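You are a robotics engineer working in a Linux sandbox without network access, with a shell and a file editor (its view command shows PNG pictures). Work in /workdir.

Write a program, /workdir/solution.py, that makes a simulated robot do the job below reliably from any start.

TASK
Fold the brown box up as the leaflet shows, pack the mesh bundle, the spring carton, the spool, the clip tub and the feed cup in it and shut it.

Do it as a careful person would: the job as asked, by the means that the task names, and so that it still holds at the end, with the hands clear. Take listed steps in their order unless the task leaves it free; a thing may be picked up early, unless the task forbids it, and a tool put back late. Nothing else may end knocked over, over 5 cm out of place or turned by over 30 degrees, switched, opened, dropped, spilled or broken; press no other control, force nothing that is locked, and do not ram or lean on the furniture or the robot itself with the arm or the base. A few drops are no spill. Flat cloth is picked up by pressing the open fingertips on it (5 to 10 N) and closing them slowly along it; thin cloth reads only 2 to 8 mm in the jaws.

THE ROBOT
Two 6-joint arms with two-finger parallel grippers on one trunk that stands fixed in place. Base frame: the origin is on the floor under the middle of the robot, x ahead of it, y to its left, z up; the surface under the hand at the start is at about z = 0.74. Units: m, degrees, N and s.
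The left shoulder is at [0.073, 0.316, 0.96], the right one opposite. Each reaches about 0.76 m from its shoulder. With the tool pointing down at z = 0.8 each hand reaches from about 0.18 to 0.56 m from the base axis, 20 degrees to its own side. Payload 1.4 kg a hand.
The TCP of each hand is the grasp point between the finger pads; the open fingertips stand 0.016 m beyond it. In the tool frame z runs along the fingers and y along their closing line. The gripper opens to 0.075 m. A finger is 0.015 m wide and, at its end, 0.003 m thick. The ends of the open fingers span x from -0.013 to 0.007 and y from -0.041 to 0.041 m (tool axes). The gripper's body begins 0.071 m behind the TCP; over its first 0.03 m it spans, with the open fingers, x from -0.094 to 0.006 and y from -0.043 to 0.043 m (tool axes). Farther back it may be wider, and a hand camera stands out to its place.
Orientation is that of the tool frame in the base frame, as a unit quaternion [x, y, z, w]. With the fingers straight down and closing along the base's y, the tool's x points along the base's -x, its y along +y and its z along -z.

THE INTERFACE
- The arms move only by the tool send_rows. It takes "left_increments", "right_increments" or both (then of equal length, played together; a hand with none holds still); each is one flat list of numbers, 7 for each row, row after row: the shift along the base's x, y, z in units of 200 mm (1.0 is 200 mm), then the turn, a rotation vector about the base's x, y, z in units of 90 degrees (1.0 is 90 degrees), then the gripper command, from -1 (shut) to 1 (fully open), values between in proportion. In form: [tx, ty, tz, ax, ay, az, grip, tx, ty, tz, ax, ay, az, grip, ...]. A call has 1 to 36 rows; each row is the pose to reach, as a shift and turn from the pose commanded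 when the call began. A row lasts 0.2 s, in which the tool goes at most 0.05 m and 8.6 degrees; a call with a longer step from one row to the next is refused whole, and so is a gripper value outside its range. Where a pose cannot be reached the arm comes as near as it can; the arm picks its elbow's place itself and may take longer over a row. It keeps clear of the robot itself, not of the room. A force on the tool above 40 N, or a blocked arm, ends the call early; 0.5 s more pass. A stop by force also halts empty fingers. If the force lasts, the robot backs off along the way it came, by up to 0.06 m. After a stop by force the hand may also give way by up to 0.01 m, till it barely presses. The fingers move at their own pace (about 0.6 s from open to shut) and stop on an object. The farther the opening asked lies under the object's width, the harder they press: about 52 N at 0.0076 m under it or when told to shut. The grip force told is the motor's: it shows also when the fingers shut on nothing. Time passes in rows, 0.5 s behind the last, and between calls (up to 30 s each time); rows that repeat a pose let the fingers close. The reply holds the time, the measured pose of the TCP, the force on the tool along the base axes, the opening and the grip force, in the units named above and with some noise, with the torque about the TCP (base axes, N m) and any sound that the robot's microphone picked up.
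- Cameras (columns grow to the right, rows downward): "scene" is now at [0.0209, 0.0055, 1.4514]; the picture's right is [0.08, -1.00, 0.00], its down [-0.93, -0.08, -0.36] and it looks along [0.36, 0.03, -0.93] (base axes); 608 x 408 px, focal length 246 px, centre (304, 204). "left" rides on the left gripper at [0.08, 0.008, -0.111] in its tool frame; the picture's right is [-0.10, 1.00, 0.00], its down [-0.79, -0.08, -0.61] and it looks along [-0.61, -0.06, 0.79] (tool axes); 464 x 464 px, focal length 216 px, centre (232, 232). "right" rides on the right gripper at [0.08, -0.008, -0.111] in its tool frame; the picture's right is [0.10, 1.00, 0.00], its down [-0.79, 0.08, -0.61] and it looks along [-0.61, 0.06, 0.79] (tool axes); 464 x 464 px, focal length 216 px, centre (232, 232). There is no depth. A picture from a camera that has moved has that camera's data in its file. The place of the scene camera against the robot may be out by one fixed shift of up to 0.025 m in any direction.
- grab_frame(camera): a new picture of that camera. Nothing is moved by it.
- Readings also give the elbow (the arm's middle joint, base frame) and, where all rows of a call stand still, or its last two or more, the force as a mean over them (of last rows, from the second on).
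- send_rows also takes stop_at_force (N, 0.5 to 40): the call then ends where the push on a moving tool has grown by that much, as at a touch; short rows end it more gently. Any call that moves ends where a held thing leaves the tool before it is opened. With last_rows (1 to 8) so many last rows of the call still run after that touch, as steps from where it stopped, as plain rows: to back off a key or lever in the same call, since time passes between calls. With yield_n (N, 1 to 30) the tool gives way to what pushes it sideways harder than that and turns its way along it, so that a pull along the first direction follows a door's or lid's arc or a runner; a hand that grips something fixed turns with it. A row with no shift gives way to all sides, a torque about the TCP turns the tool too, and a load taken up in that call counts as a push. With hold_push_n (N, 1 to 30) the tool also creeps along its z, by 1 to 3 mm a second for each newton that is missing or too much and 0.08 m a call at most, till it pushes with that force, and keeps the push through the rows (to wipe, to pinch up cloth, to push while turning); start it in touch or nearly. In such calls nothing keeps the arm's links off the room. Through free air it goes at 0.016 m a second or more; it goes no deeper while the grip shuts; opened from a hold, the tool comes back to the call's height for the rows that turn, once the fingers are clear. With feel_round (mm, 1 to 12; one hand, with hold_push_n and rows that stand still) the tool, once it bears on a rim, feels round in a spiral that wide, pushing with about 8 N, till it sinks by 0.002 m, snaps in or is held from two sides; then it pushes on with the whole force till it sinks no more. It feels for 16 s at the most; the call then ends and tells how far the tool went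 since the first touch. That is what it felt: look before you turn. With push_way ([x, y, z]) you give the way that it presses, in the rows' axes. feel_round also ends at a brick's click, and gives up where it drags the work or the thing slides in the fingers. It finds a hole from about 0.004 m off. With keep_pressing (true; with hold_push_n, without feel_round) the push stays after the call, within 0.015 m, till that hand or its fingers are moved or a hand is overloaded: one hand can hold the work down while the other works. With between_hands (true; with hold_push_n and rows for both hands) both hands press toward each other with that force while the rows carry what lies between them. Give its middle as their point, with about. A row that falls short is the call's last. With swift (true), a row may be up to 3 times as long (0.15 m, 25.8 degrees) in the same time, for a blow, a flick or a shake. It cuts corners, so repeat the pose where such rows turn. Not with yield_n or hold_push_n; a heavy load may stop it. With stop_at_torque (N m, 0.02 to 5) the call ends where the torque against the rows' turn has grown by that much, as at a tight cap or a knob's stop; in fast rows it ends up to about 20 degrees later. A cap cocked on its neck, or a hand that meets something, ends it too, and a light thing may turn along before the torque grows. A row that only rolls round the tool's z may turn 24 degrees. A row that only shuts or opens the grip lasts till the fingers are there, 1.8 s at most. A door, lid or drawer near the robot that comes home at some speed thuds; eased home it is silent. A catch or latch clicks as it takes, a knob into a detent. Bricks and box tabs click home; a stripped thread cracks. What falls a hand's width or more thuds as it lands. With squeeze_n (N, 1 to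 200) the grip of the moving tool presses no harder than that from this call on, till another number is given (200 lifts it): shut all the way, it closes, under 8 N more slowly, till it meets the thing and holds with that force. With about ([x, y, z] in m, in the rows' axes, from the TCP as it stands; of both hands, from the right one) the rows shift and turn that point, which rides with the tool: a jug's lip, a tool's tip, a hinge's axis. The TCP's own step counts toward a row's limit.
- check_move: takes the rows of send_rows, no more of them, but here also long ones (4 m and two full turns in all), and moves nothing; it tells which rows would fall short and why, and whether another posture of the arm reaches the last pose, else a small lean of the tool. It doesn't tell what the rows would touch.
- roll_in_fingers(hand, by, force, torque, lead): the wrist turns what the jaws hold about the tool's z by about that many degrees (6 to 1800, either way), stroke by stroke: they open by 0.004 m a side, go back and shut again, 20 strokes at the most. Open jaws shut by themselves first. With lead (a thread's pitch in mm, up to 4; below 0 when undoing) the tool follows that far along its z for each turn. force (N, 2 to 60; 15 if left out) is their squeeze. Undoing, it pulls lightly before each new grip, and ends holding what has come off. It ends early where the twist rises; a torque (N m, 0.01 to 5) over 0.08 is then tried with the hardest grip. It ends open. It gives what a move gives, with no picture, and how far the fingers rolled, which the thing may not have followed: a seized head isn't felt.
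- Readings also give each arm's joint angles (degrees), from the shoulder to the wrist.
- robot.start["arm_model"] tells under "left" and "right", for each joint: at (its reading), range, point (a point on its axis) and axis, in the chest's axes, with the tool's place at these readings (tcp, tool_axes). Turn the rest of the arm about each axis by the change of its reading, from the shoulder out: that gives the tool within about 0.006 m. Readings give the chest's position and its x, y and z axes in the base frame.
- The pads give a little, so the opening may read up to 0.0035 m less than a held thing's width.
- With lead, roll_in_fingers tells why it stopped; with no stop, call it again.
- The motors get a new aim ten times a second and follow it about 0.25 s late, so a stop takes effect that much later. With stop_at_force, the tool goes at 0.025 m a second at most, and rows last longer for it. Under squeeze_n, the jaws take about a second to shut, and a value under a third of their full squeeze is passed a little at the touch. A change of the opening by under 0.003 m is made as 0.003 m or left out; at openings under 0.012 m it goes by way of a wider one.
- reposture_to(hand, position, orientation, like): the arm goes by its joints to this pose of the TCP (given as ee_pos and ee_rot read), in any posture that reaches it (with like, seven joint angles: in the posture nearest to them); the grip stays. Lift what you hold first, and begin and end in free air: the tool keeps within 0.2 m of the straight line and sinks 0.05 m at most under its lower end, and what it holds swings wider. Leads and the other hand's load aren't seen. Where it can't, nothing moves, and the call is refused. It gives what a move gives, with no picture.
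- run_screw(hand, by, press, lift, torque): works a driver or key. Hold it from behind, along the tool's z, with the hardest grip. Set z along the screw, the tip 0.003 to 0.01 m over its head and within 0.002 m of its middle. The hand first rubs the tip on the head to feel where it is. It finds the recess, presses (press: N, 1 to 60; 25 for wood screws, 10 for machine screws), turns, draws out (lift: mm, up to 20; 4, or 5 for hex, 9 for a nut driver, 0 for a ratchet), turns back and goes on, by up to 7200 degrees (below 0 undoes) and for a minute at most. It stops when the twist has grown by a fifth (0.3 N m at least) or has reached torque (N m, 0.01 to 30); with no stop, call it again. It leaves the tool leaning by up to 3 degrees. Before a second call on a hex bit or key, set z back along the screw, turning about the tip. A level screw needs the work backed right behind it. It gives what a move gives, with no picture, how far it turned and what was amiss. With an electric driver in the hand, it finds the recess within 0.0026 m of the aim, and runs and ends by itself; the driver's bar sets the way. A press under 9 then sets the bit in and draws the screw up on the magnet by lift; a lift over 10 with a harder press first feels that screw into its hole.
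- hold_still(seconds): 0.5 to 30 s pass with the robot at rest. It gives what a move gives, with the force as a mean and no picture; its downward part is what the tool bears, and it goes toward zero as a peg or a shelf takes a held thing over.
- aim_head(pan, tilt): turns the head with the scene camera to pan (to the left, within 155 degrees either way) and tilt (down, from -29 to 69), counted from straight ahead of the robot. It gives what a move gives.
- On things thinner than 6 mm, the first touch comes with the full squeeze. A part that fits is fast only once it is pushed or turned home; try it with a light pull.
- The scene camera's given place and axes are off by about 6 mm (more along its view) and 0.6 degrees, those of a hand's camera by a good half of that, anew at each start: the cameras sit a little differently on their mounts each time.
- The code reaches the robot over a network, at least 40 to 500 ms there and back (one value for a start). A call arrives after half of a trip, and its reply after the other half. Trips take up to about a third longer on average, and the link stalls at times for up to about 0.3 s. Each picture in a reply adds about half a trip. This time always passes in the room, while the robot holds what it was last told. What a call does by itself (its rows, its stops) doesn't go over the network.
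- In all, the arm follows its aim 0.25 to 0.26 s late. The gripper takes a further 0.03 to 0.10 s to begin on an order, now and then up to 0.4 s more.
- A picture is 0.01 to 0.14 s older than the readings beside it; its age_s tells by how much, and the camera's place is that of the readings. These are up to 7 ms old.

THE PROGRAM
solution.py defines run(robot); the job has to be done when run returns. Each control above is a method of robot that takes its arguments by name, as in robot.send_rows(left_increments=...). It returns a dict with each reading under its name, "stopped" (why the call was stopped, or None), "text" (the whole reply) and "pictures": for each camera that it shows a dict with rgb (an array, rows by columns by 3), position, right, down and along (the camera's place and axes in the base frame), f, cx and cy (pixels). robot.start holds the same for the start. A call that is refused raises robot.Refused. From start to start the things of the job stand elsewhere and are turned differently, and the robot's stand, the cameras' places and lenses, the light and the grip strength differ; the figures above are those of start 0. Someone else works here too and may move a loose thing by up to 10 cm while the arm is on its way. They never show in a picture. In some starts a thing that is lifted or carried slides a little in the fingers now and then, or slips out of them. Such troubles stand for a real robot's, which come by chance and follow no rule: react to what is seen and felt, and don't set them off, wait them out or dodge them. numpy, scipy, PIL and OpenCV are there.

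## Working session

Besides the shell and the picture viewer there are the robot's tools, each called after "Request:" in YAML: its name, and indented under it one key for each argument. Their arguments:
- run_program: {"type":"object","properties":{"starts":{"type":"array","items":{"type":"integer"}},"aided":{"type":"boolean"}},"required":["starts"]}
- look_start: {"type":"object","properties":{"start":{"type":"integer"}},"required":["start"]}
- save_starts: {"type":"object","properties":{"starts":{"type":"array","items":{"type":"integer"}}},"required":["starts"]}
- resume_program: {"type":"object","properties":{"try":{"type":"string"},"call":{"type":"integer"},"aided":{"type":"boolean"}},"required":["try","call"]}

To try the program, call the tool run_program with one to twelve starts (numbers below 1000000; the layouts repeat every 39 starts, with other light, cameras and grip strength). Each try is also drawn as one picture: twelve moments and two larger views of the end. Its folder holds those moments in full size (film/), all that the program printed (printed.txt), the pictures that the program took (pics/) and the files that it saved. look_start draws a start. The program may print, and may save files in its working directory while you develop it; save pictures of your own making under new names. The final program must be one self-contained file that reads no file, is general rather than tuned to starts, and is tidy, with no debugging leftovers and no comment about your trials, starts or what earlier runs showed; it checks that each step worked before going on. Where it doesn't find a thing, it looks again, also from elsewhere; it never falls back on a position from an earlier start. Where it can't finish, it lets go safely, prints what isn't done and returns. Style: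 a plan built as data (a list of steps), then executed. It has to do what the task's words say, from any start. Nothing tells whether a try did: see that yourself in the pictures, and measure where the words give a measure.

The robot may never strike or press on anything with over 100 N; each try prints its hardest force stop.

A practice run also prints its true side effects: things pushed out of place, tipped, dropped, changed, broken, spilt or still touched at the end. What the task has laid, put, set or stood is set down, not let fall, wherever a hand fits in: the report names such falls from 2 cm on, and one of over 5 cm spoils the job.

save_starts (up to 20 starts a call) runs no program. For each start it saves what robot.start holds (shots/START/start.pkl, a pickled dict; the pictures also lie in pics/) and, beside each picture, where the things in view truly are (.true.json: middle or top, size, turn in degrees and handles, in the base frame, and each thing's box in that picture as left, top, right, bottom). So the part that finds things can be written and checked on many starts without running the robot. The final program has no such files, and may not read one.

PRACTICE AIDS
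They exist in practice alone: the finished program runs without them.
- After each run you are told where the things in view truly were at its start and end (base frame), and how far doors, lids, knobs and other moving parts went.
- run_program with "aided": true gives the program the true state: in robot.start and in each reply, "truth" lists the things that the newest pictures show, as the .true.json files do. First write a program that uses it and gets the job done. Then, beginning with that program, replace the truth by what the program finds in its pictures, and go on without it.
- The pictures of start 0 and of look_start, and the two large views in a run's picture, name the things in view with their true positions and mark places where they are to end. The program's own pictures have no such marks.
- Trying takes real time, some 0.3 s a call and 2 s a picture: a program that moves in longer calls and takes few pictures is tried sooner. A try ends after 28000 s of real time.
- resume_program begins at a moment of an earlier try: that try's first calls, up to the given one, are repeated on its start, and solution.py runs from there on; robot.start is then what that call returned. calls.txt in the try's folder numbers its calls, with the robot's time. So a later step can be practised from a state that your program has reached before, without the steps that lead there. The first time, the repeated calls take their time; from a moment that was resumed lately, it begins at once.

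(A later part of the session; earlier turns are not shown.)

```bash
cd /workdir; ls; wc -l src/*.py; cat src/00_head.py
```

```text
__pycache__
e.py
l.sh
lay.py
m.py
mk.sh
off.py
old
pics
runs
shots
solution.py
src
start0
  179 src/00_head.py
   62 src/05_box.py
  187 src/10_rig.py
  113 src/20_see.py
  158 src/40_fold.py
   60 src/45_ears.py
   89 src/dev.py
  848 total
"""Fold the mailer box, pack five things in it and shut it."""
import re

import cv2
import numpy as np
from scipy.ndimage import map_coordinates
from scipy.spatial.transform import Rotation

TABLE = 0.74
MM = 0.001
X, Y, Z = np.eye(3)
HANDS = ('left', 'right')
SIDE = {'left': 1, 'right': -1}
OTHER = {'left': 'right', 'right': 'left'}


class Failed(Exception):
    """A step could not be done."""


# ---------------------------------------------------------------- geometry

def unit(v):
    v = np.asarray(v, float)
    return v / np.linalg.norm(v)


def turn(vec):
    return cv2.Rodrigues(np.asarray(vec, float))[0]


def rot(axis, degrees):
    return turn(unit(axis) * np.radians(degrees))


def rotvec(R):
    return Rotation.from_matrix(R).as_rotvec()


def pose(p=(0, 0, 0), R=np.eye(3)):
    T = np.eye(4)
    T[:3, :3], T[:3, 3] = R, p
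    return T


def inv(T):
    return pose(-T[:3, :3].T @ T[:3, 3], T[:3, :3].T)


def apply(T, points):
    return np.asarray(points, float) @ T[:3, :3].T + T[:3, 3]


def axes(z, x):
    """The rotation with this z axis and its x axis as near to x as can be."""
    z = unit(z)
    x = unit(np.asarray(x, float) - z * (z @ x))
    return np.column_stack([x, np.cross(z, x), z])


def about(point, axis, degrees):
    R = rot(axis, degrees)
    return pose(np.asarray(point) - R @ point, R)


def nudged(T, twist):
    """T shifted by twist[:3] and turned about its own origin by twist[3:]."""
    return pose(T[:3, 3] + twist[:3], turn(twist[3:]) @ T[:3, :3])


def shifted(T, shift):
    return pose(T[:3, 3] + shift, T[:3, :3])


def twist_to(A, B):
    return np.r_[B[:3, 3] - A[:3, 3], rotvec(B[:3, :3] @ A[:3, :3].T)]


def cross(a, b):
    return np.stack([a[..., 1] * b[..., 2] - a[..., 2] * b[..., 1],
                     a[..., 2] * b[..., 0] - a[..., 0] * b[..., 2],
                     a[..., 0] * b[..., 1] - a[..., 1] * b[..., 0]], -1)


DOWN = axes(-Z, -X)


# ---------------------------------------------------------------- the arms

JOINTS = [0, 1, 3, 4, 5, 6]
FRICTION = np.array([0.24, 0.65, 0.55, 0.38, 0.42, 0.35])   # degrees that a joint trails its aim
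PLAY = np.array([0.18, 0.05, 0.04, 0.05, 0.07, 0.04])       # degrees of backlash, each way
STIFFNESS = np.array([80, 80, 80, 10, 10, 10])              # N m a radian
TIP = np.array([0.002, 0, 0.0155])                          # the end of the shut fingers, tool frame
SAG = np.array([0.0, 0.07, 0.05, 0.55, 0.35, 0.0])          # degrees for each N m of weight


class Arm:
    """Kinematics of one arm; angles in degrees."""

    def __init__(self, start, hand):
        model = start['arm_model'][hand]
        chest = pose(start['chest position'], np.array(start['chest axes']).T)
        self.side, self.zero = SIDE[hand], np.array(model['at'])[JOINTS]
        self.low, self.high = np.array(model['range'])[JOINTS].T
        self.points = apply(chest, np.array(model['point'])[JOINTS])
        self.axes = np.array([chest[:3, :3] @ unit(model['axis'][j]) for j in JOINTS])
        tool = Rotation.from_matrix(np.array(model['tool_axes']).T).as_matrix()
        self.tool = chest @ pose(model['tcp'], tool)

    def chain(self, q):
        """The tool's pose, and a point on and the direction of each joint's axis."""
        R, t = np.eye(3), np.zeros(3)
        points, dirs = np.empty((6, 3)), np.empty((6, 3))
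        for j, angle in enumerate(np.radians(q - self.zero)):
            points[j], dirs[j] = R @ self.points[j] + t, R @ self.axes[j]
            Q = turn(dirs[j] * angle)
            R, t = Q @ R, Q @ (t - points[j]) + points[j]
        return pose(t, R) @ self.tool, points, dirs

    def fk(self, q):
        return self.chain(q)[0]

    def jacobian(self, q, point=(0, 0, 0)):
        T, points, dirs = self.chain(q)
        return np.vstack([cross(dirs, apply(T, point) - points).T, dirs.T])

    def strain(self, q, wrench):
        """How far the aim must lie beyond q for the fingertips to put this force and torque on things."""
        return np.degrees(self.jacobian(q, TIP).T @ wrench / STIFFNESS) if np.any(wrench) else 0

    def ik(self, goal, q, rounds=30):
        """Joint angles near q for this pose, and how far they miss it (m)."""
        weight = np.array([1, 1, 1, 0.15, 0.15, 0.15])
        for _ in range(rounds):
            T, points, dirs = self.chain(q)
            miss = weight * np.r_[goal[:3, 3] - T[:3, 3], cv2.Rodrigues(goal[:3, :3] @ T[:3, :3].T)[0].ravel()]
            if miss @ miss < 1e-9:
                break
            J = weight[:, None] * np.vstack([cross(dirs, T[:3, 3] - points).T, dirs.T])
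            step = np.degrees(np.linalg.solve(J.T @ J + 2e-5 * np.eye(6), J.T @ miss))
            q = np.clip(q + step * min(1, 25 / (abs(step).max() + 1e-9)), self.low, self.high)
        return q, np.linalg.norm(miss)

    def posture(self, T):
        """Joint angles for a pose or an array of poses, and the degrees left to the nearest joint limit
        or to a straight elbow (below 0: out of reach)."""
        x, z = T[..., :3, 0], T[..., :3, 2]
        wrist = T[..., :3, 3] - 0.044 * x - 0.1662 * z - self.points[0]
        swing = np.arctan2(wrist[..., 1], wrist[..., 0])
        ahead = np.stack([np.cos(swing), np.sin(swing), 0 * swing], -1)
        pitch = np.arctan2(-z[..., 2], (z * ahead).sum(-1))
        yaw = np.arcsin(np.clip(cross(ahead, z)[..., 2], -1, 1))
        under = -np.sin(pitch)[..., None] * ahead - np.cos(pitch)[..., None] * Z
        roll = np.arctan2((cross(under, x) * z).sum(-1), (under * x).sum(-1))
        out = np.hypot(wrist[..., 0], wrist[..., 1]) - 0.02 - 0.0741 * np.cos(pitch)
        up = wrist[..., 2] - 0.0409 + 0.0741 * np.sin(pitch)
        upper, fore, span = 0.264, 0.2523, np.hypot(out, up)
        bend = np.arccos(np.clip((span ** 2 - upper ** 2 - fore ** 2) / (2 * upper * fore), -1, 1))
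        shoulder = np.arctan2(out, up) - np.arctan2(fore * np.sin(bend), upper + fore * np.cos(bend))
        elbow = bend + np.radians(13.8)
        q = np.degrees(np.stack([-self.side * swing, shoulder, elbow, pitch - shoulder - elbow + np.pi / 2,
                                 np.pi / 2 + self.side * yaw, -self.side * roll], -1))
        room = np.minimum(q - self.low, self.high - q).min(-1)
        return q, np.minimum(room, np.degrees(bend) - 15 - 1000 * np.maximum(0, span - upper - fore))

    def room(self, path):
        """The least room to the joint limits along a path."""
        return self.posture(np.array(path))[1].min(-1)

    def sag(self, q):
        """How far the joints give under the arm's weight."""
        T, points, dirs = self.chain(q)
        places = np.array([(points[1] + points[2]) / 2, (points[2] + points[3]) / 2, (points[3] + points[4]) / 2,
                           points[5], apply(T, [-0.028, 0, -0.1])])
        masses = np.array([1.2, 1.0, 0.45, 0.4, 0.78])
        borne = np.arange(1, 6)[None] >= np.arange(6)[:, None]
        levers = cross(places[None] - points[:, None], -9.81 * Z) * (borne * masses)[..., None]
        return SAG * (levers.sum(1) * dirs).sum(1)
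```

```bash
cd /workdir; cat src/05_box.py src/10_rig.py
```

```text
# ---------------------------------------------------------------- the box

CARD = 0.003


class Panel:
    """A piece of the blank. Millimetres on the flat blank: x to its right, y toward the lid."""

    def __init__(self, parent, crease, out, corners):
        self.parent = parent
        self.crease, self.out = np.r_[np.multiply(crease, MM), CARD / 2], np.r_[out, 0.0]
        self.axis = np.cross(self.out, Z)
        self.corners = np.array(corners) * MM
        self.length = ((self.corners - self.crease[:2]) @ self.out[:2]).max()


def both_ways(half):
    return half + [(-x, y) for x, y in half[::-1]]


PANELS = {
    'base': Panel(None, (0, 0), (1, 0), both_ways([(91.5, -86.7), (91.5, 86.7)])),
    'front wall': Panel('base', (0, -86.7), (0, -1), both_ways([(92, -129.6), (92, -86.7)])),
    'wall top': Panel('front wall', (0, -129.6), (0, -1), both_ways([(89, -136.2), (89, -129.6)])),
    'inner wall': Panel('wall top', (0, -136.2), (0, -1), both_ways([(86.2, -176.6), (89, -136.2)])),
    'back wall': Panel('base', (0, 86.7), (0, 1), both_ways([(92, 86.7), (92, 129.7)])),
    'lid': Panel('back wall', (0, 129.7), (0, 1), both_ways([(87, 129.7), (87, 286.3), (82, 292.7)])),
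    'lid flap': Panel('lid', (0, 292.7), (0, 1), both_ways([(82, 292.7), (70.5, 327.4)]))}
for end, sign in (('right', 1), ('left', -1)):
    for name, parent, crease, out, corners in (
            ('side', 'base', (91.5, 0), (1, 0), [(91.5, -83.4), (134.7, -83.4), (134.7, 83.4), (91.5, 83.4)]),
            ('front ear', end + ' side', (114, -83.4), (0, -1),
             [(94.7, -138.2), (122.8, -138.2), (133, -118.1), (133, -83.4), (94.7, -83.4)]),
            ('back ear', end + ' side', (114, 83.4), (0, 1),
             [(94.7, 83.4), (133, 83.4), (133, 114.4), (122.8, 134.6), (94.7, 134.6)]),
            ('lid wing', 'lid', (87, 215), (1, 0),
             [(87, 136), (98, 139.9), (107.8, 150), (114.9, 160.9), (122, 175), (122, 272.7), (87, 286.3)])):
        PANELS[end + ' ' + name] = Panel(parent, np.multiply(crease, (sign, 1)), np.multiply(out, (sign, 1)),
                                         [(sign * x, y) for x, y in corners[::sign]])
HINGE = {name: 32 + k for k, name in enumerate(PANELS) if k}     # where the estimate keeps each fold's angle


def panel_frames(state):
    """For each panel, the motion that takes it from the flat blank to where it is."""
    x, y, yaw = state[BOX]
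    frames = {'base': pose([x, y, TABLE], turn(yaw * Z))}
    for name, index in HINGE.items():
        panel = PANELS[name]
        R = turn(panel.axis * state[index])
        frames[name] = frames[panel.parent] @ pose(panel.crease - R @ panel.crease, R)
    return frames


def rest_after(folded):
    """The angle that a crease springs back to from this fold."""
    return max(0, 0.61 * (folded - 11))


def fold_for(rest):
    return rest / 0.61 + 11


# ---------------------------------------------------------------- calibration and motion

OFFSET = {'left': slice(0, 6), 'right': slice(12, 18)}      # joint offsets, radians
MOUNT = {'left': slice(6, 12), 'right': slice(18, 24), 'scene': slice(24, 30)}
BOX = slice(30, 33)                                         # x, y, yaw


def wrench(push):
    """Forces, filled up with zero torques where they have none."""
    push = np.asarray(push, float)
    return push if push.shape[-1] == 6 else np.concatenate([push, 0 * push], -1)


class Rig:
    """The robot, with a running estimate of its own errors and of the box's place."""

    def __init__(self, robot):
        self.robot = robot
        self.arm = {h: Arm(robot.start, h) for h in HANDS}
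        self.state = np.zeros(33 + len(HINGE))
        arm = [0.012] * 3 + [0.035] * 3 + [0.003] * 3 + [0.006] * 3
        self.cov = np.diag(np.square(arm + arm + [0.015] * 3 + [0.012] * 3 + [1, 1, 1] + [0.001] * len(HINGE)))
        self.q, self.play, self.read = {}, {h: np.zeros(6) for h in HANDS}, {}
        self.take(robot.start)
        self.aim = dict(self.read)
        self.lead = {h: np.zeros(6) for h in HANDS}
        self.goal = {h: self.tool(h) for h in HANDS}
        self.grip = {h: 0.075 for h in HANDS}
        self.push = {h: np.zeros(6) for h in HANDS}

    def take(self, reply):
        """Note the readings of a reply."""
        self.reply = reply
        for h in HANDS:
            self.read[h] = pose(reply[h + '_ee_pos'], Rotation.from_quat(reply[h + '_ee_rot']).as_matrix())
            q = self.arm[h].ik(self.read[h], np.array(reply[h + '_joint angles'])[JOINTS], 4)[0]
            self.play[h] = np.clip(self.play[h] - (q - self.q.get(h, q)), -PLAY, PLAY)
            self.q[h] = q
        return reply

    def error(self, h, q, state=None):
        """True joint angles minus read ones, backlash apart."""
        return np.degrees((self.state if state is None else state)[OFFSET[h]]) + self.arm[h].sag(q)

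    def tool(self, h, state=None):
        """Where the tool truly is."""
        return self.arm[h].fk(self.q[h] + self.play[h] + self.error(h, self.q[h], state))

    def force(self, h):
        return np.array(self.reply[h + '_ft_force'])

    def width(self, h):
        return self.reply[h + '_grip_width']

    def box(self, state=None):
        x, y, yaw = (self.state if state is None else state)[BOX]
        return pose([x, y, TABLE], turn(yaw * Z))

    def angle(self, name):
        return np.degrees(self.state[HINGE[name]])

    def camera(self, shot, state=None):
        """Where a picture was truly taken from."""
        state = self.state if state is None else state
        mount = nudged(np.eye(4), state[MOUNT[shot.name]])
        if shot.name == 'scene':
            return shot.given @ mount
        arm = self.arm[shot.name]
        true = arm.fk(shot.q + shot.play + self.error(shot.name, shot.q, state))
        return true @ inv(arm.fk(shot.q)) @ shot.given @ mount

    def update(self, residual, noise):
        """Kalman step; residual(state) should be zero, give or take the noise's covariance."""
        state = self.state.copy()
        for _ in range(2):
            r = residual(state)
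            H = np.array([(residual(state + 1e-5 * e) - r) / 1e-5 for e in np.eye(len(state))]).T
            S = H @ self.cov @ H.T + noise
            gain = np.linalg.solve(S, H @ self.cov).T
            surprise = r + H @ (self.state - state)
            state = self.state - gain @ surprise
        self.state, self.cov = state, self.cov - gain @ S @ gain.T
        return surprise @ np.linalg.solve(S, surprise)

    def look(self, name):
        return Shot(self, name, self.robot.grab_frame(camera=name)['pictures'][name])

    def send(self, aims, grips, loose=False, **options):
        """Play lists of aims (poses as the robot reads them), 36 rows a call. Tells why it stopped.
        With loose, it goes on when the robot finds that something has left the fingers."""
        aims, grips = {h: list(aims[h]) for h in aims}, {h: list(grips[h]) for h in aims}
        while any(aims.values()):
            rows = {h + '_increments': [float(v) for T, grip in zip(aims[h][:36], grips[h]) for v in np.r_[
                twist_to(self.aim[h], T) / np.repeat([0.2, np.pi / 2], 3), np.clip(grip / 0.0375 - 1, -1, 1)]] for h in aims}
            reply = self.take(self.robot.send_rows(**rows, **options))
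            stopped = reply['stopped'] or ('out of reach' if 'out of reach' in reply['text'] else None)
            row = re.search(r'row (\d+)', stopped or '')
            done = int(row.group(1)) - 1 if row else min(36, *map(len, aims.values())) - 1
            for h in aims:
                self.aim[h], self.grip[h] = self.read[h] if stopped else aims[h][done], grips[h][done]
            if stopped and not (loose and 'left the tool' in stopped):
                for h in aims:
                    self.goal[h], self.lead[h], self.push[h] = self.tool(h), np.zeros(6), np.zeros(6)
                return stopped
            for h in aims:
                back = [nudged(self.aim[h], k / 6 * twist_to(self.aim[h], aims[h][done])) for k in range(1, 7)] if stopped else []
                aims[h], grips[h] = back + aims[h][done + 1:], [grips[h][done]] * len(back) + grips[h][done + 1:]
        return None

    def follow(self, paths, grips=None, pushes=None, step=0.03, rest=1, lead=True, **options):
        """Take each hand through its list of true poses; the lists are played together."""
        paths = {h: [self.goal[h]] + list(path) for h, path in paths.items()}
        grips = {h: np.broadcast_to((grips or {}).get(h, self.grip[h]), len(paths[h]) - 1) for h in paths}
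        pushes = {h: np.vstack([self.push[h], np.broadcast_to(wrench((pushes or {}).get(h, np.zeros(3))), (len(paths[h]) - 1, 6))])
                  for h in paths}
        aims, widths = {h: [] for h in paths}, {h: [] for h in paths}
        q = {h: self.arm[h].ik(self.goal[h], self.q[h])[0] for h in paths}
        for k in range(len(next(iter(grips.values())))):
            moves = {h: twist_to(path[k], path[k + 1]) for h, path in paths.items()}
            count = max(max(np.linalg.norm(m[:3]) / step, np.linalg.norm(m[3:]) / min(0.115, 8 * step),
                            np.linalg.norm((pushes[h][k + 1] - pushes[h][k]) * [1, 1, 1, 5, 5, 5]) / 3) for h, m in moves.items())
            for share in np.linspace(0, 1, max(1, int(np.ceil(count))) + 1)[1:]:
                for h in paths:
                    new = self.arm[h].ik(nudged(paths[h][k], share * moves[h]), q[h])[0]
                    if lead:
                        self.lead[h] = np.clip(self.lead[h] + 3 * (new - q[h]) * FRICTION, -FRICTION - PLAY, FRICTION + PLAY)
                    q[h] = new
                    strain = self.arm[h].strain(new, pushes[h][k] + share * (pushes[h][k + 1] - pushes[h][k]))
                    aims[h].append(self.arm[h].fk(new - self.error(h, new) + self.lead[h] + strain))
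                    widths[h].append(grips[h][k])
        for h in paths:
            aims[h] += aims[h][-1:] * rest
            widths[h] += widths[h][-1:] * rest
            self.goal[h], self.push[h] = paths[h][-1], pushes[h][-1]
        return self.send(aims, widths, **options)

    def go(self, h, *path, grip=None, push=(0, 0, 0), **options):
        return self.follow({h: path}, None if grip is None else {h: grip}, {h: push}, **options)

    def travel(self, h, T, height=0.1, grip=None):
        """Go up to this height over the table, across, and down to T."""
        def raised(T):
            return shifted(T, max(0, TABLE + height - T[2, 3]) * Z)
        arm = self.arm[h]
        first, last = arm.posture(raised(self.goal[h]))[0], arm.posture(raised(T))[0]
        across = [raised(arm.fk(q)) for q in np.linspace(first, last, 2 + int(abs(last - first).max() / 5.5))]
        across[0], across[-1] = raised(self.goal[h]), raised(T)
        return self.go(h, *across, T, grip=grip, step=0.04)

    def force_along(self, h, path, grips, most=14):
        """Follow a path against a resistance, pushing harder wherever the hand falls behind."""
        for T, grip in zip(path, np.broadcast_to(grips, len(path))):
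            stopped = self.go(h, T, grip=grip, push=self.push[h], step=0.012)
            if stopped:
                return stopped
            J = self.arm[h].jacobian(self.q[h], TIP)[:3]
            miss = apply(self.goal[h], TIP) - apply(self.tool(h), TIP)
            force = self.push[h][:3] + 0.8 * np.linalg.solve(J / STIFFNESS @ J.T, miss)
            self.push[h] = wrench(force * min(1, most / np.linalg.norm(force)))
        return None

    def felt(self, h):
        """The force that the fingertips put on things, from how far the joints lag behind their aim."""
        arm = self.arm[h]
        lag = arm.ik(self.aim[h], self.q[h])[0] - self.q[h]
        J = np.degrees(arm.jacobian(self.q[h], TIP)[:3].T / STIFFNESS[:, None])
        return np.linalg.lstsq(J / FRICTION[:, None], lag / FRICTION, rcond=None)[0]

    def settle(self, h, within=0.001, rounds=3):
        """Work off what friction has left of the way to the goal."""
        arm = self.arm[h]
        for _ in range(rounds):
            miss = twist_to(self.tool(h), self.goal[h])
            if np.linalg.norm(miss[:3]) < within:
                break
            J = np.radians(arm.jacobian(self.q[h])) * np.array([1, 1, 1, 0.05, 0.05, 0.05])[:, None]
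            need = np.linalg.solve(J.T @ J + 1e-7 * np.eye(6), J.T @ (miss * [1, 1, 1, 0.05, 0.05, 0.05]))
            aim = arm.ik(self.aim[h], self.q[h])[0]
            ahead = aim - self.q[h]
            slack = np.where(ahead * need < 0, -ahead + np.sign(need) * 0.6 * FRICTION, 0) * (abs(need) > 0.12)
            aim = aim + np.clip(need, -1.2, 1.2) + slack
            true = arm.ik(self.goal[h], self.q[h])[0]
            self.lead[h] = aim - true + self.error(h, true)
            self.send({h: [arm.fk(aim)] * 2}, {h: [self.grip[h]] * 2})
        return twist_to(self.tool(h), self.goal[h])[:3]
```

```bash
cd /workdir; cat src/40_fold.py src/45_ears.py src/dev.py; cat e.py; cat mk.sh l.sh off.py
```

```text
# ---------------------------------------------------------------- folding

PRESS = 25          # newtons on the finger that holds the blank down
GRIP = 4700         # newtons a metre of asked opening
NAIL = 0.0025       # thickness of a fingertip
STEEP = 61          # degrees between panel and closing line from which the panel's edge slides on a finger


def polar(degrees):
    return np.array([np.cos(np.radians(degrees)), np.sin(np.radians(degrees))])


def bearing(v):
    return np.degrees(np.arctan2(v[1], v[0]))


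def outer_face(fold, radius):
    """A point on the underside of a folded panel, outward and upward from the top of its crease."""
    return radius * polar(fold) + CARD / 2 * (polar(fold - 90) - [0, 1])


class Straddle:
    """One hand astride a crease that lies on the table: its inner finger holds the blank down
    while its outer finger works the panel."""

    def __init__(self, rig, name, length, along=0.0):
        self.along = along
        self.rig, self.panel, self.length, self.drift, self.down = rig, PANELS[name], length, 0.0, False
        choices = []
        for self.hand in HANDS:
            for self.way in (1, -1):
                self.aim_at(0.02)
                room = rig.arm[self.hand].room([self.pose(lean, 0.045) for lean in (0, 20, 40)])
                choices.append((room, self.hand, self.way))
        self.room, self.hand, self.way = max(choices)

    def aim_at(self, inside):
        """Choose the inner fingertip's place, so far inside the crease."""
        box = self.rig.box()
        self.out, self.axis = box[:3, :3] @ self.panel.out, box[:3, :3] @ self.panel.axis
        self.anchor = apply(box, self.panel.crease) - (inside + self.drift) * self.out + self.along * self.way * self.axis
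        self.upright = axes(-Z, self.way * self.axis)

    def pose(self, lean, opening, height=0.0):
        """The hand leaning inward, with its inner fingertip over the anchor."""
        R = rot(self.axis, lean) @ self.upright
        return pose(self.anchor + height * Z + self.reach(lean, opening / 2) - R @ TIP, R)

    def reach(self, lean, distance):
        return distance * rot(self.axis, lean) @ self.out

    def press(self, lean, opening, force, moment=0.0):
        return np.r_[-force * Z, np.cross(self.reach(lean, opening / 2), force * Z) + moment * self.axis]

    def land(self, inside, opening, within):
        """Set one fingertip on the blank and one on the table. Tells the lean that this takes."""
        rig, h, lean = self.rig, self.hand, -np.degrees(CARD / opening)
        for _ in range(3):
            if self.down:
                rig.go(h, shifted(rig.goal[h], 0.01 * Z))
            self.aim_at(inside)
            rig.travel(h, self.pose(lean, opening, 0.008), 0.008 if self.down else 0.085, opening)
            rig.settle(h)
            rig.go(h, *[self.pose(lean, opening)] * 2, push=[np.zeros(3), -18 * Z], step=0.004)
            tip, self.down = apply(rig.tool(h), TIP) - self.reach(lean, opening / 2), True
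            miss = (tip - self.anchor) @ self.out - self.drift
            self.anchor, self.upright = tip, rot(self.axis, -lean) @ rig.tool(h)[:3, :3]
            self.drift += 0.8 * miss
            if abs(miss) < within:
                break
        rig.go(h, self.pose(lean, opening), push=self.press(lean, opening, 20), rest=0)
        return lean

    def find_edge(self, lean, span, beyond):
        """Close the jaws on the panel's edge."""
        rig, h = self.rig, self.hand
        rig.go(h, self.pose(lean, span), push=self.press(lean, span, 20), grip=span - beyond, squeeze_n=11, rest=5, loose=True)
        trace(rig, h, 'close')
        return rig.width(h)

    def play(self, steps, force=PRESS, quiet=False):
        """Go through (lean, opening, squeeze, moment) steps with the inner finger pressed down."""
        for k in range(0, len(steps), CHUNK):
            part = steps[k:k + CHUNK]
            stopped = self.rig.go(self.hand, *[self.pose(*s[:2]) for s in part], grip=[s[1] - s[2] for s in part],
                                  push=[self.press(s[0], s[1], force - 0.12 * max(0, s[0] - 10) * (force > 20), s[3]) for s in part], step=0.02, rest=2,
                                  loose=True, squeeze_n=200)
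            if not quiet: trace(self.rig, self.hand, np.round(np.multiply(part[-1], [1, 1000, 1000, 100])))
            if stopped:
                return stopped

    def let_go(self, lean, opening):
        """Open the jaws and stand the hand up, with the blank still held."""
        widths = np.linspace(self.rig.width(self.hand), opening, 4)[1:]
        self.play([(lean, w, 0, 0) for w in widths] + [(lean / 2, opening, 0, 0), (0, opening, 0, 0)], 15, quiet=True)

    def leave(self):
        rig, h = self.rig, self.hand
        rig.go(h, rig.goal[h], shifted(rig.goal[h], 0.01 * Z), shifted(rig.goal[h], 0.075 * Z))
        self.down = False

    def stroke(self, angle, target):
        """Lean the hand and close its jaws in step, so that the panel's edge rides on one spot of the
        outer finger. If the panel gets steep enough that way, push it on over to the target."""
        rig, h, length = self.rig, self.hand, self.length
        edge = outer_face(angle, length)
        inside = min(0.067 - edge[0], length + 0.006, 0.0075 + 0.0015 * max(0, angle - 4))
        wide = min(0.075, inside + edge[0] + 0.01)
        first = self.land(inside, wide, 0.003 + 0.0001 * angle) - 1.1 * (angle < 8)
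        most = max([28] + [lean for lean in (32, 36, 40) if rig.arm[h].room([self.pose(lean, length)]) > 8])
        span = self.find_edge(first, inside + edge[0] - 0.001, 0.013 if angle < 25 else 0.009)
        if rig.reply[h + '_grasp_force'] < 7 and angle > 30:
            edge = outer_face(np.degrees(np.arccos((span - inside) / length)), length)
        heel = np.array([span - edge[0] + NAIL, 0])
        steps, asked = [], span - rig.reply[h + '_grasp_force'] / GRIP
        for lean in np.r_[first, np.arange(0, most + 1, 1.6)]:
            rise = edge[1] + heel[0] * (polar(lean)[1] - polar(first)[1]) + CARD / 2 * polar(lean)[0]
            fold = lean + np.degrees(np.arcsin(min(1, rise / length)) + CARD / 2 / length)
            opening = (outer_face(fold, length) + heel) @ polar(lean) - NAIL
            while opening - asked < np.interp(fold - lean, [8, 15, 45], [0.0033, 0.0023, 0.001]) - 0.00004 * lean:
                asked -= 0.0031
            steps.append((lean, opening, opening - asked, 0.15 * (lean > first)))
            if fold - lean > STEEP:
                break
        log('   plan', round(heel[0] * 1000), lean, round(fold), round(opening * 1000, 1), round(asked * 1000, 1))
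        if fold - lean > STEEP:
            radius = 0.62 * length
            slope = [fold, max(125, fold + 1)], [lean, min(most, bearing(outer_face(125, radius) + heel))]
            for fold in np.linspace(fold, target, 16)[1:]:
                tip = outer_face(fold, radius) + heel
                lean = np.interp(fold, *slope) if fold < 125 else min(most, bearing(tip))
                if fold - lean < 90:
                    opening = (outer_face(fold, length) + heel) @ polar(lean)
                else:
                    opening = tip @ polar(fold - 90) / (polar(lean) @ polar(fold - 90))
                steps.append((lean, opening - NAIL, 0.0, 0.12))
        self.play(steps)
        self.let_go(max(lean, 20), 0.075 if fold > 100 else wide)
        return fold


CHUNK = 18


def fold_panel(rig, name, target, length=None, also=None, along=0.0):
    grip, last, idle = Straddle(rig, name, length or PANELS[name].length, along), -9, 0
    log(name, grip.hand, grip.way, grip.room)
    for _ in range(8):
        angle = rig.angle(name) + (0.86 * rig.angle(also) if also else 0)
        idle += angle < last + 2
        if idle > 1: break
        last = angle
        if grip.stroke(angle, target) > target - 1:
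            break
        aided_observe(rig); log('  rest', brief(rig))
    grip.leave()


def hand_for(rig, y):
    """The hand on the side of the box's lid (y > 0) or of its front."""
    return 'left' if y * rig.box()[1, 1] > 0 else 'right'


def tool_at(tip, R):
    return pose(tip - R @ TIP, R)


def easiest(rig, h, choices):
    """Of several paths, the first that leaves the joints room, or else the one that leaves them most."""
    rooms = [rig.arm[h].room(path[::3] + path[-1:]) for path in choices]
    return choices[int(np.argmax(np.minimum(rooms, 10)))]


def hold_down(rig, h, y, force=24):
    """Press the blank on the table with both fingertips."""
    box = rig.box()
    spot = apply(box, [0, y, 0])
    T, = easiest(rig, h, [[tool_at(spot, axes(-Z, box[:3, :3] @ [*polar(a), 0]))] for a in np.sign(y) * np.array([90, 60, 120, 30, 150, 0, 180])])
    rig.travel(h, shifted(T, 0.012 * Z), 0.09, 0.075)
    rig.go(h, T, T, push=[np.zeros(3), -force * Z], step=0.006)


def lift_off(rig, h):
    rig.go(h, rig.goal[h], shifted(rig.goal[h], 0.01 * Z), shifted(rig.goal[h], 0.09 * Z))


def fold_ear(rig, h, name, target):
    """Sweep an ear inward with the shut fingers."""
    panel, state, tips = PANELS[name], rig.state.copy(), []
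    spot = panel.crease * [0.98, 1, 0] + 0.036 * panel.out - 0.005 * Z
    for fold in np.linspace(rig.angle(name) - 22, target, 16):
        state[HINGE[name]] = np.radians(fold)
        tips.append(apply(panel_frames(state)[name], spot))
    inward = -rig.box()[:3, :3] @ panel.out
    path = easiest(rig, h, [[tool_at(tip, rot(Z, a) @ axes(-Z, inward)) for tip in tips] for a in (0, 25, -25, 50, -50, 75, -75)])
    rig.travel(h, path[0], 0.085, 0.0)
    rig.go(h, *path, step=0.012, rest=2); trace(rig, h, 'ear')
    rig.go(h, *path[:-8:-2], shifted(path[-7], 0.06 * Z))


def drag(rig, h, y, place):
    """Slide the box to a place (x, y, yaw) under two fingertips."""
    hold_down(rig, h, y, 11)
    start, grip = rig.state[BOX].copy(), inv(rig.box()) @ rig.tool(h)
    move = np.r_[place[:2] - start[:2], (place[2] - start[2] + np.pi) % (2 * np.pi) - np.pi]
    path = []
    for share in np.linspace(0, 1, 9)[1:]:
        rig.state[BOX] = start + share * move
        path.append(rig.box() @ grip)
    rig.go(h, *path, push=-11 * Z, step=0.01, rest=2)
    for _ in range(2):
        rig.go(h, nudged(rig.goal[h], twist_to(rig.tool(h), path[-1]) * [1, 1, 0, 0, 0, 1]), push=-11 * Z, step=0.004, rest=2)
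    moved = rig.tool(h) @ inv(grip)
    rig.state[BOX] = moved[0, 3], moved[1, 3], np.arctan2(moved[1, 0], moved[0, 0])
    rig.go(h, rig.tool(h), push=-11 * Z, rest=0, step=0.006)
    lift_off(rig, h)


import pickle, sys, os, time
np.set_printoptions(precision=1, suppress=True, linewidth=200)
_LOG = open('log.txt', 'w')
def log(*a):
    print(*a, file=_LOG, flush=True)
class Counted:
    def __init__(s, robot, n=0): s._r = robot; s.n = n; s.seen = {}; s.truth = []; s.start = robot.start; s.Refused = robot.Refused
    def __getattr__(s, k):
        f = getattr(s._r, k)
        def g(**kw):
            s.n += 1
            r = f(**kw); s.truth = r.get('truth', getattr(s, 'truth', [])); s.seen.update({t['name'].replace('brown box ', ''): t['now'] for t in s.truth if 'now' in t})
            extra = [l for l in r['text'].split('\n') if not l.startswith(('left_', 'right_', 'chest', 'head', 'time_s', 'stops so far', 'left joints allow', 'right joints allow'))]
            if extra and k != 'grab_frame': log('   !', s.n, k, str(extra)[:200], '|', str(r.get('stopped'))[:40])
            return r
        return g
def save(rig, tag, extra=None):
    r = rig.robot; rig.robot = None
    pickle.dump(({k: v for k, v in rig.__dict__.items() if k not in ('arm',)}, {h: a.__dict__ for h, a in rig.arm.items()}, r.n, extra), open(f'cp_{tag}.pkl', 'wb')); rig.robot = r
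    log('CHECKPOINT', tag, 'call', r.n)
def load(robot, path):
    import glob
    d, arms, n, extra = pickle.load(open(sorted(glob.glob('/workdir/runs/' + path))[-1], 'rb'))
    rig = Rig.__new__(Rig); rig.__dict__.update(d); rig.robot = Counted(robot, n); rig.arm = {}
    for h in HANDS:
        rig.arm[h] = Arm.__new__(Arm); rig.arm[h].__dict__.update(arms[h]); rig.arm[h].side = SIDE[h]
    rig.extra = extra
    if len(rig.state) == 33:
        n = len(HINGE); rig.state = np.r_[rig.state, np.zeros(n)]; c = np.eye(33 + n) * 1e-6; c[:33, :33] = rig.cov; rig.cov = c
    rig.push = {h: wrench(getattr(rig, 'push', {}).get(h, np.zeros(3))) for h in HANDS}
    return rig
def truth(rig, pic=True):
    if pic: rig.look('scene')
    T = {t['name'].replace('brown box ', ''): t for t in rig.robot.truth}
    b = T.get('brown box', {})
    return str((b.get('centre'), b.get('yaw'), b.get('tilt'))) + ' ' + ' '.join(f"{k}={t['now']:.0f}" for k, t in sorted(T.items()) if 'now' in t and abs(t['now']) > 0.6)
def park(rig):
    rig.follow({h: [pose([0.25, 0.36 * SIDE[h], 0.97], DOWN)] for h in HANDS})
def calibrate(rig):
    park(rig)
    shot = rig.look('scene')
    box, score = match_blank(shot, rig.camera(shot), np.array([0.42, 0.05]), np.radians(np.r_[-50:51:3, 130:231:3]), 0.3)
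    rig.state[BOX] = box
    log('match', box[:2] * 1000, np.degrees(box[2]), score, sight_blank(rig, 'scene'))
    c = rig.box()[:3, 3]
    for h in HANDS:
        s = SIDE[h]; first = True
        for dp, yaw, lean in [((-.04, .06, .15), 45, (0, -10)), ((-.03, .02, .08), 90, (-20, 0)), ((-.05, -.04, .07), 10, (-25, 0)), ((0, 0, .07), 50, (10, -25)), ((-.05, .05, .06), 110, (0, 0))]:
            T = pose(c + np.array(dp) * [1, s, 1], turn(np.radians([lean[0] * s, lean[1], 0])) @ rot(Z, -s * yaw) @ DOWN)
            q, e = rig.arm[h].ik(T, rig.q[h])
            rig.go(h, rig.arm[h].fk(q)); n = sight_blank(rig, h, first); first = first and n < 90
            log(h, round(e, 4), n, rig.state[BOX][:2] * 1000, np.degrees(rig.state[32]).round(2), np.degrees(rig.state[OFFSET[h]]), rig.state[MOUNT[h]][:3] * 1000)
        rig.go(h, shifted(rig.goal[h], 0.06 * Z), pose([0.25, 0.36 * s, 0.97], DOWN))
def at(B, p, R, point=TIP):
    """tool pose with its point at p (box frame, mm), R in the world"""
    return pose(apply(B, np.array(p) * MM) - R @ point, R)
def tipin(rig, h, point=TIP):
    return apply(inv(rig.box()) @ rig.tool(h), point) * 1000

def true_state(rig):
    T = {t['name'].replace('brown box ', ''): t for t in rig.robot.truth}
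    a, b = [], []
    for k in ('front wall', 'back wall', 'left side', 'right side'):
        if k in T: a.append(PANELS[k].crease[:2]); b.append(T[k]['pivot'][:2])
    P = None
    if 'brown box' in T:
        a.append([0, 0]); b.append(T['brown box']['centre'][:2]); a = np.array(a) @ [1, 1j]; b = np.array(b) @ [1, 1j]
        yaw = np.angle(((b - b.mean()) * np.conj(a - a.mean())).sum() + 0.01 * np.exp(1j * np.radians(T['brown box']['yaw'])))
        c = b.mean() - a.mean() * np.exp(1j * yaw); P = pose([c.real, c.imag, TABLE], turn(yaw * Z))
    return P, dict(rig.robot.seen)
def aided_observe(rig):
    rig.look('scene'); P, ang = true_state(rig)
    if P is not None:
        if not hasattr(rig, 'gauge'): rig.gauge = rig.box() @ inv(P)
        P = rig.gauge @ P; rig.state[BOX] = P[0, 3], P[1, 3], np.arctan2(P[1, 0], P[0, 0])
    for k, v in ang.items(): rig.state[HINGE[k]] = np.radians(v)
def brief(rig):
    P, ang = true_state(rig)
    return ('' if P is None else f'box {P[0,3]*1000:.0f} {P[1,3]*1000:.0f} {np.degrees(np.arctan2(P[1,0],P[0,0])):.1f} ') + ' '.join(f"{''.join(w[0] for w in k.split()).upper()}={v:.0f}" for k, v in sorted(ang.items()) if abs(v - getattr(rig, 'quiet', {}).get(k, 0)) > 1.5)
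def trace(rig, h, tag=''):
    g = rig.width(h); T = inv(rig.box()) @ rig.tool(h)
    P, _ = true_state(rig)
    if P is not None and hasattr(rig, 'gauge'): T = inv(rig.gauge @ P) @ rig.tool(h)
    a, b = (apply(T, TIP + [0, s * g / 2, 0]) * 1000 for s in (1, -1))
    log(' ', tag, h[0], a, b, 'g', round(g * 1000, 1), rig.reply[h + '_grasp_force'], 'roll', round(np.degrees(np.arcsin(T[2, 1])), 1), 'F', np.round(rig.box()[:3, :3].T @ rig.force(h)).astype(int), brief(rig))
def hush(rig):
    rig.quiet = {}; log('STATE', brief(rig)); rig.quiet = {k: rig.angle(k) for k in HINGE}
def run(robot):
    global CHUNK; CHUNK=10
    rig = load(robot,'046*/cp_inner.pkl'); aided_observe(rig); hush(rig); rig.quiet.update({'wall top':0,'inner wall':-2})
    fold_panel(rig,'wall top',165,0.047,'inner wall',0.022); park(rig); aided_observe(rig); save(rig,'inner2'); hush(rig)
#!/bin/bash
cd /workdir; cat src/[0-9]*.py src/dev.py $1 > solution.py; python3 -m py_compile solution.py
#!/bin/bash
cd /workdir; for d in $(ls -d runs/${1:-$(ls runs | tail -1 | cut -c1-3)}*); do echo "== $d"; cat $d/log.txt; done
import os; os.makedirs('/tmp/o',exist_ok=True); os.chdir('/tmp/o')
src=open('/workdir/solution.py').read(); exec(src)
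class R0: start=None; Refused=Exception
```

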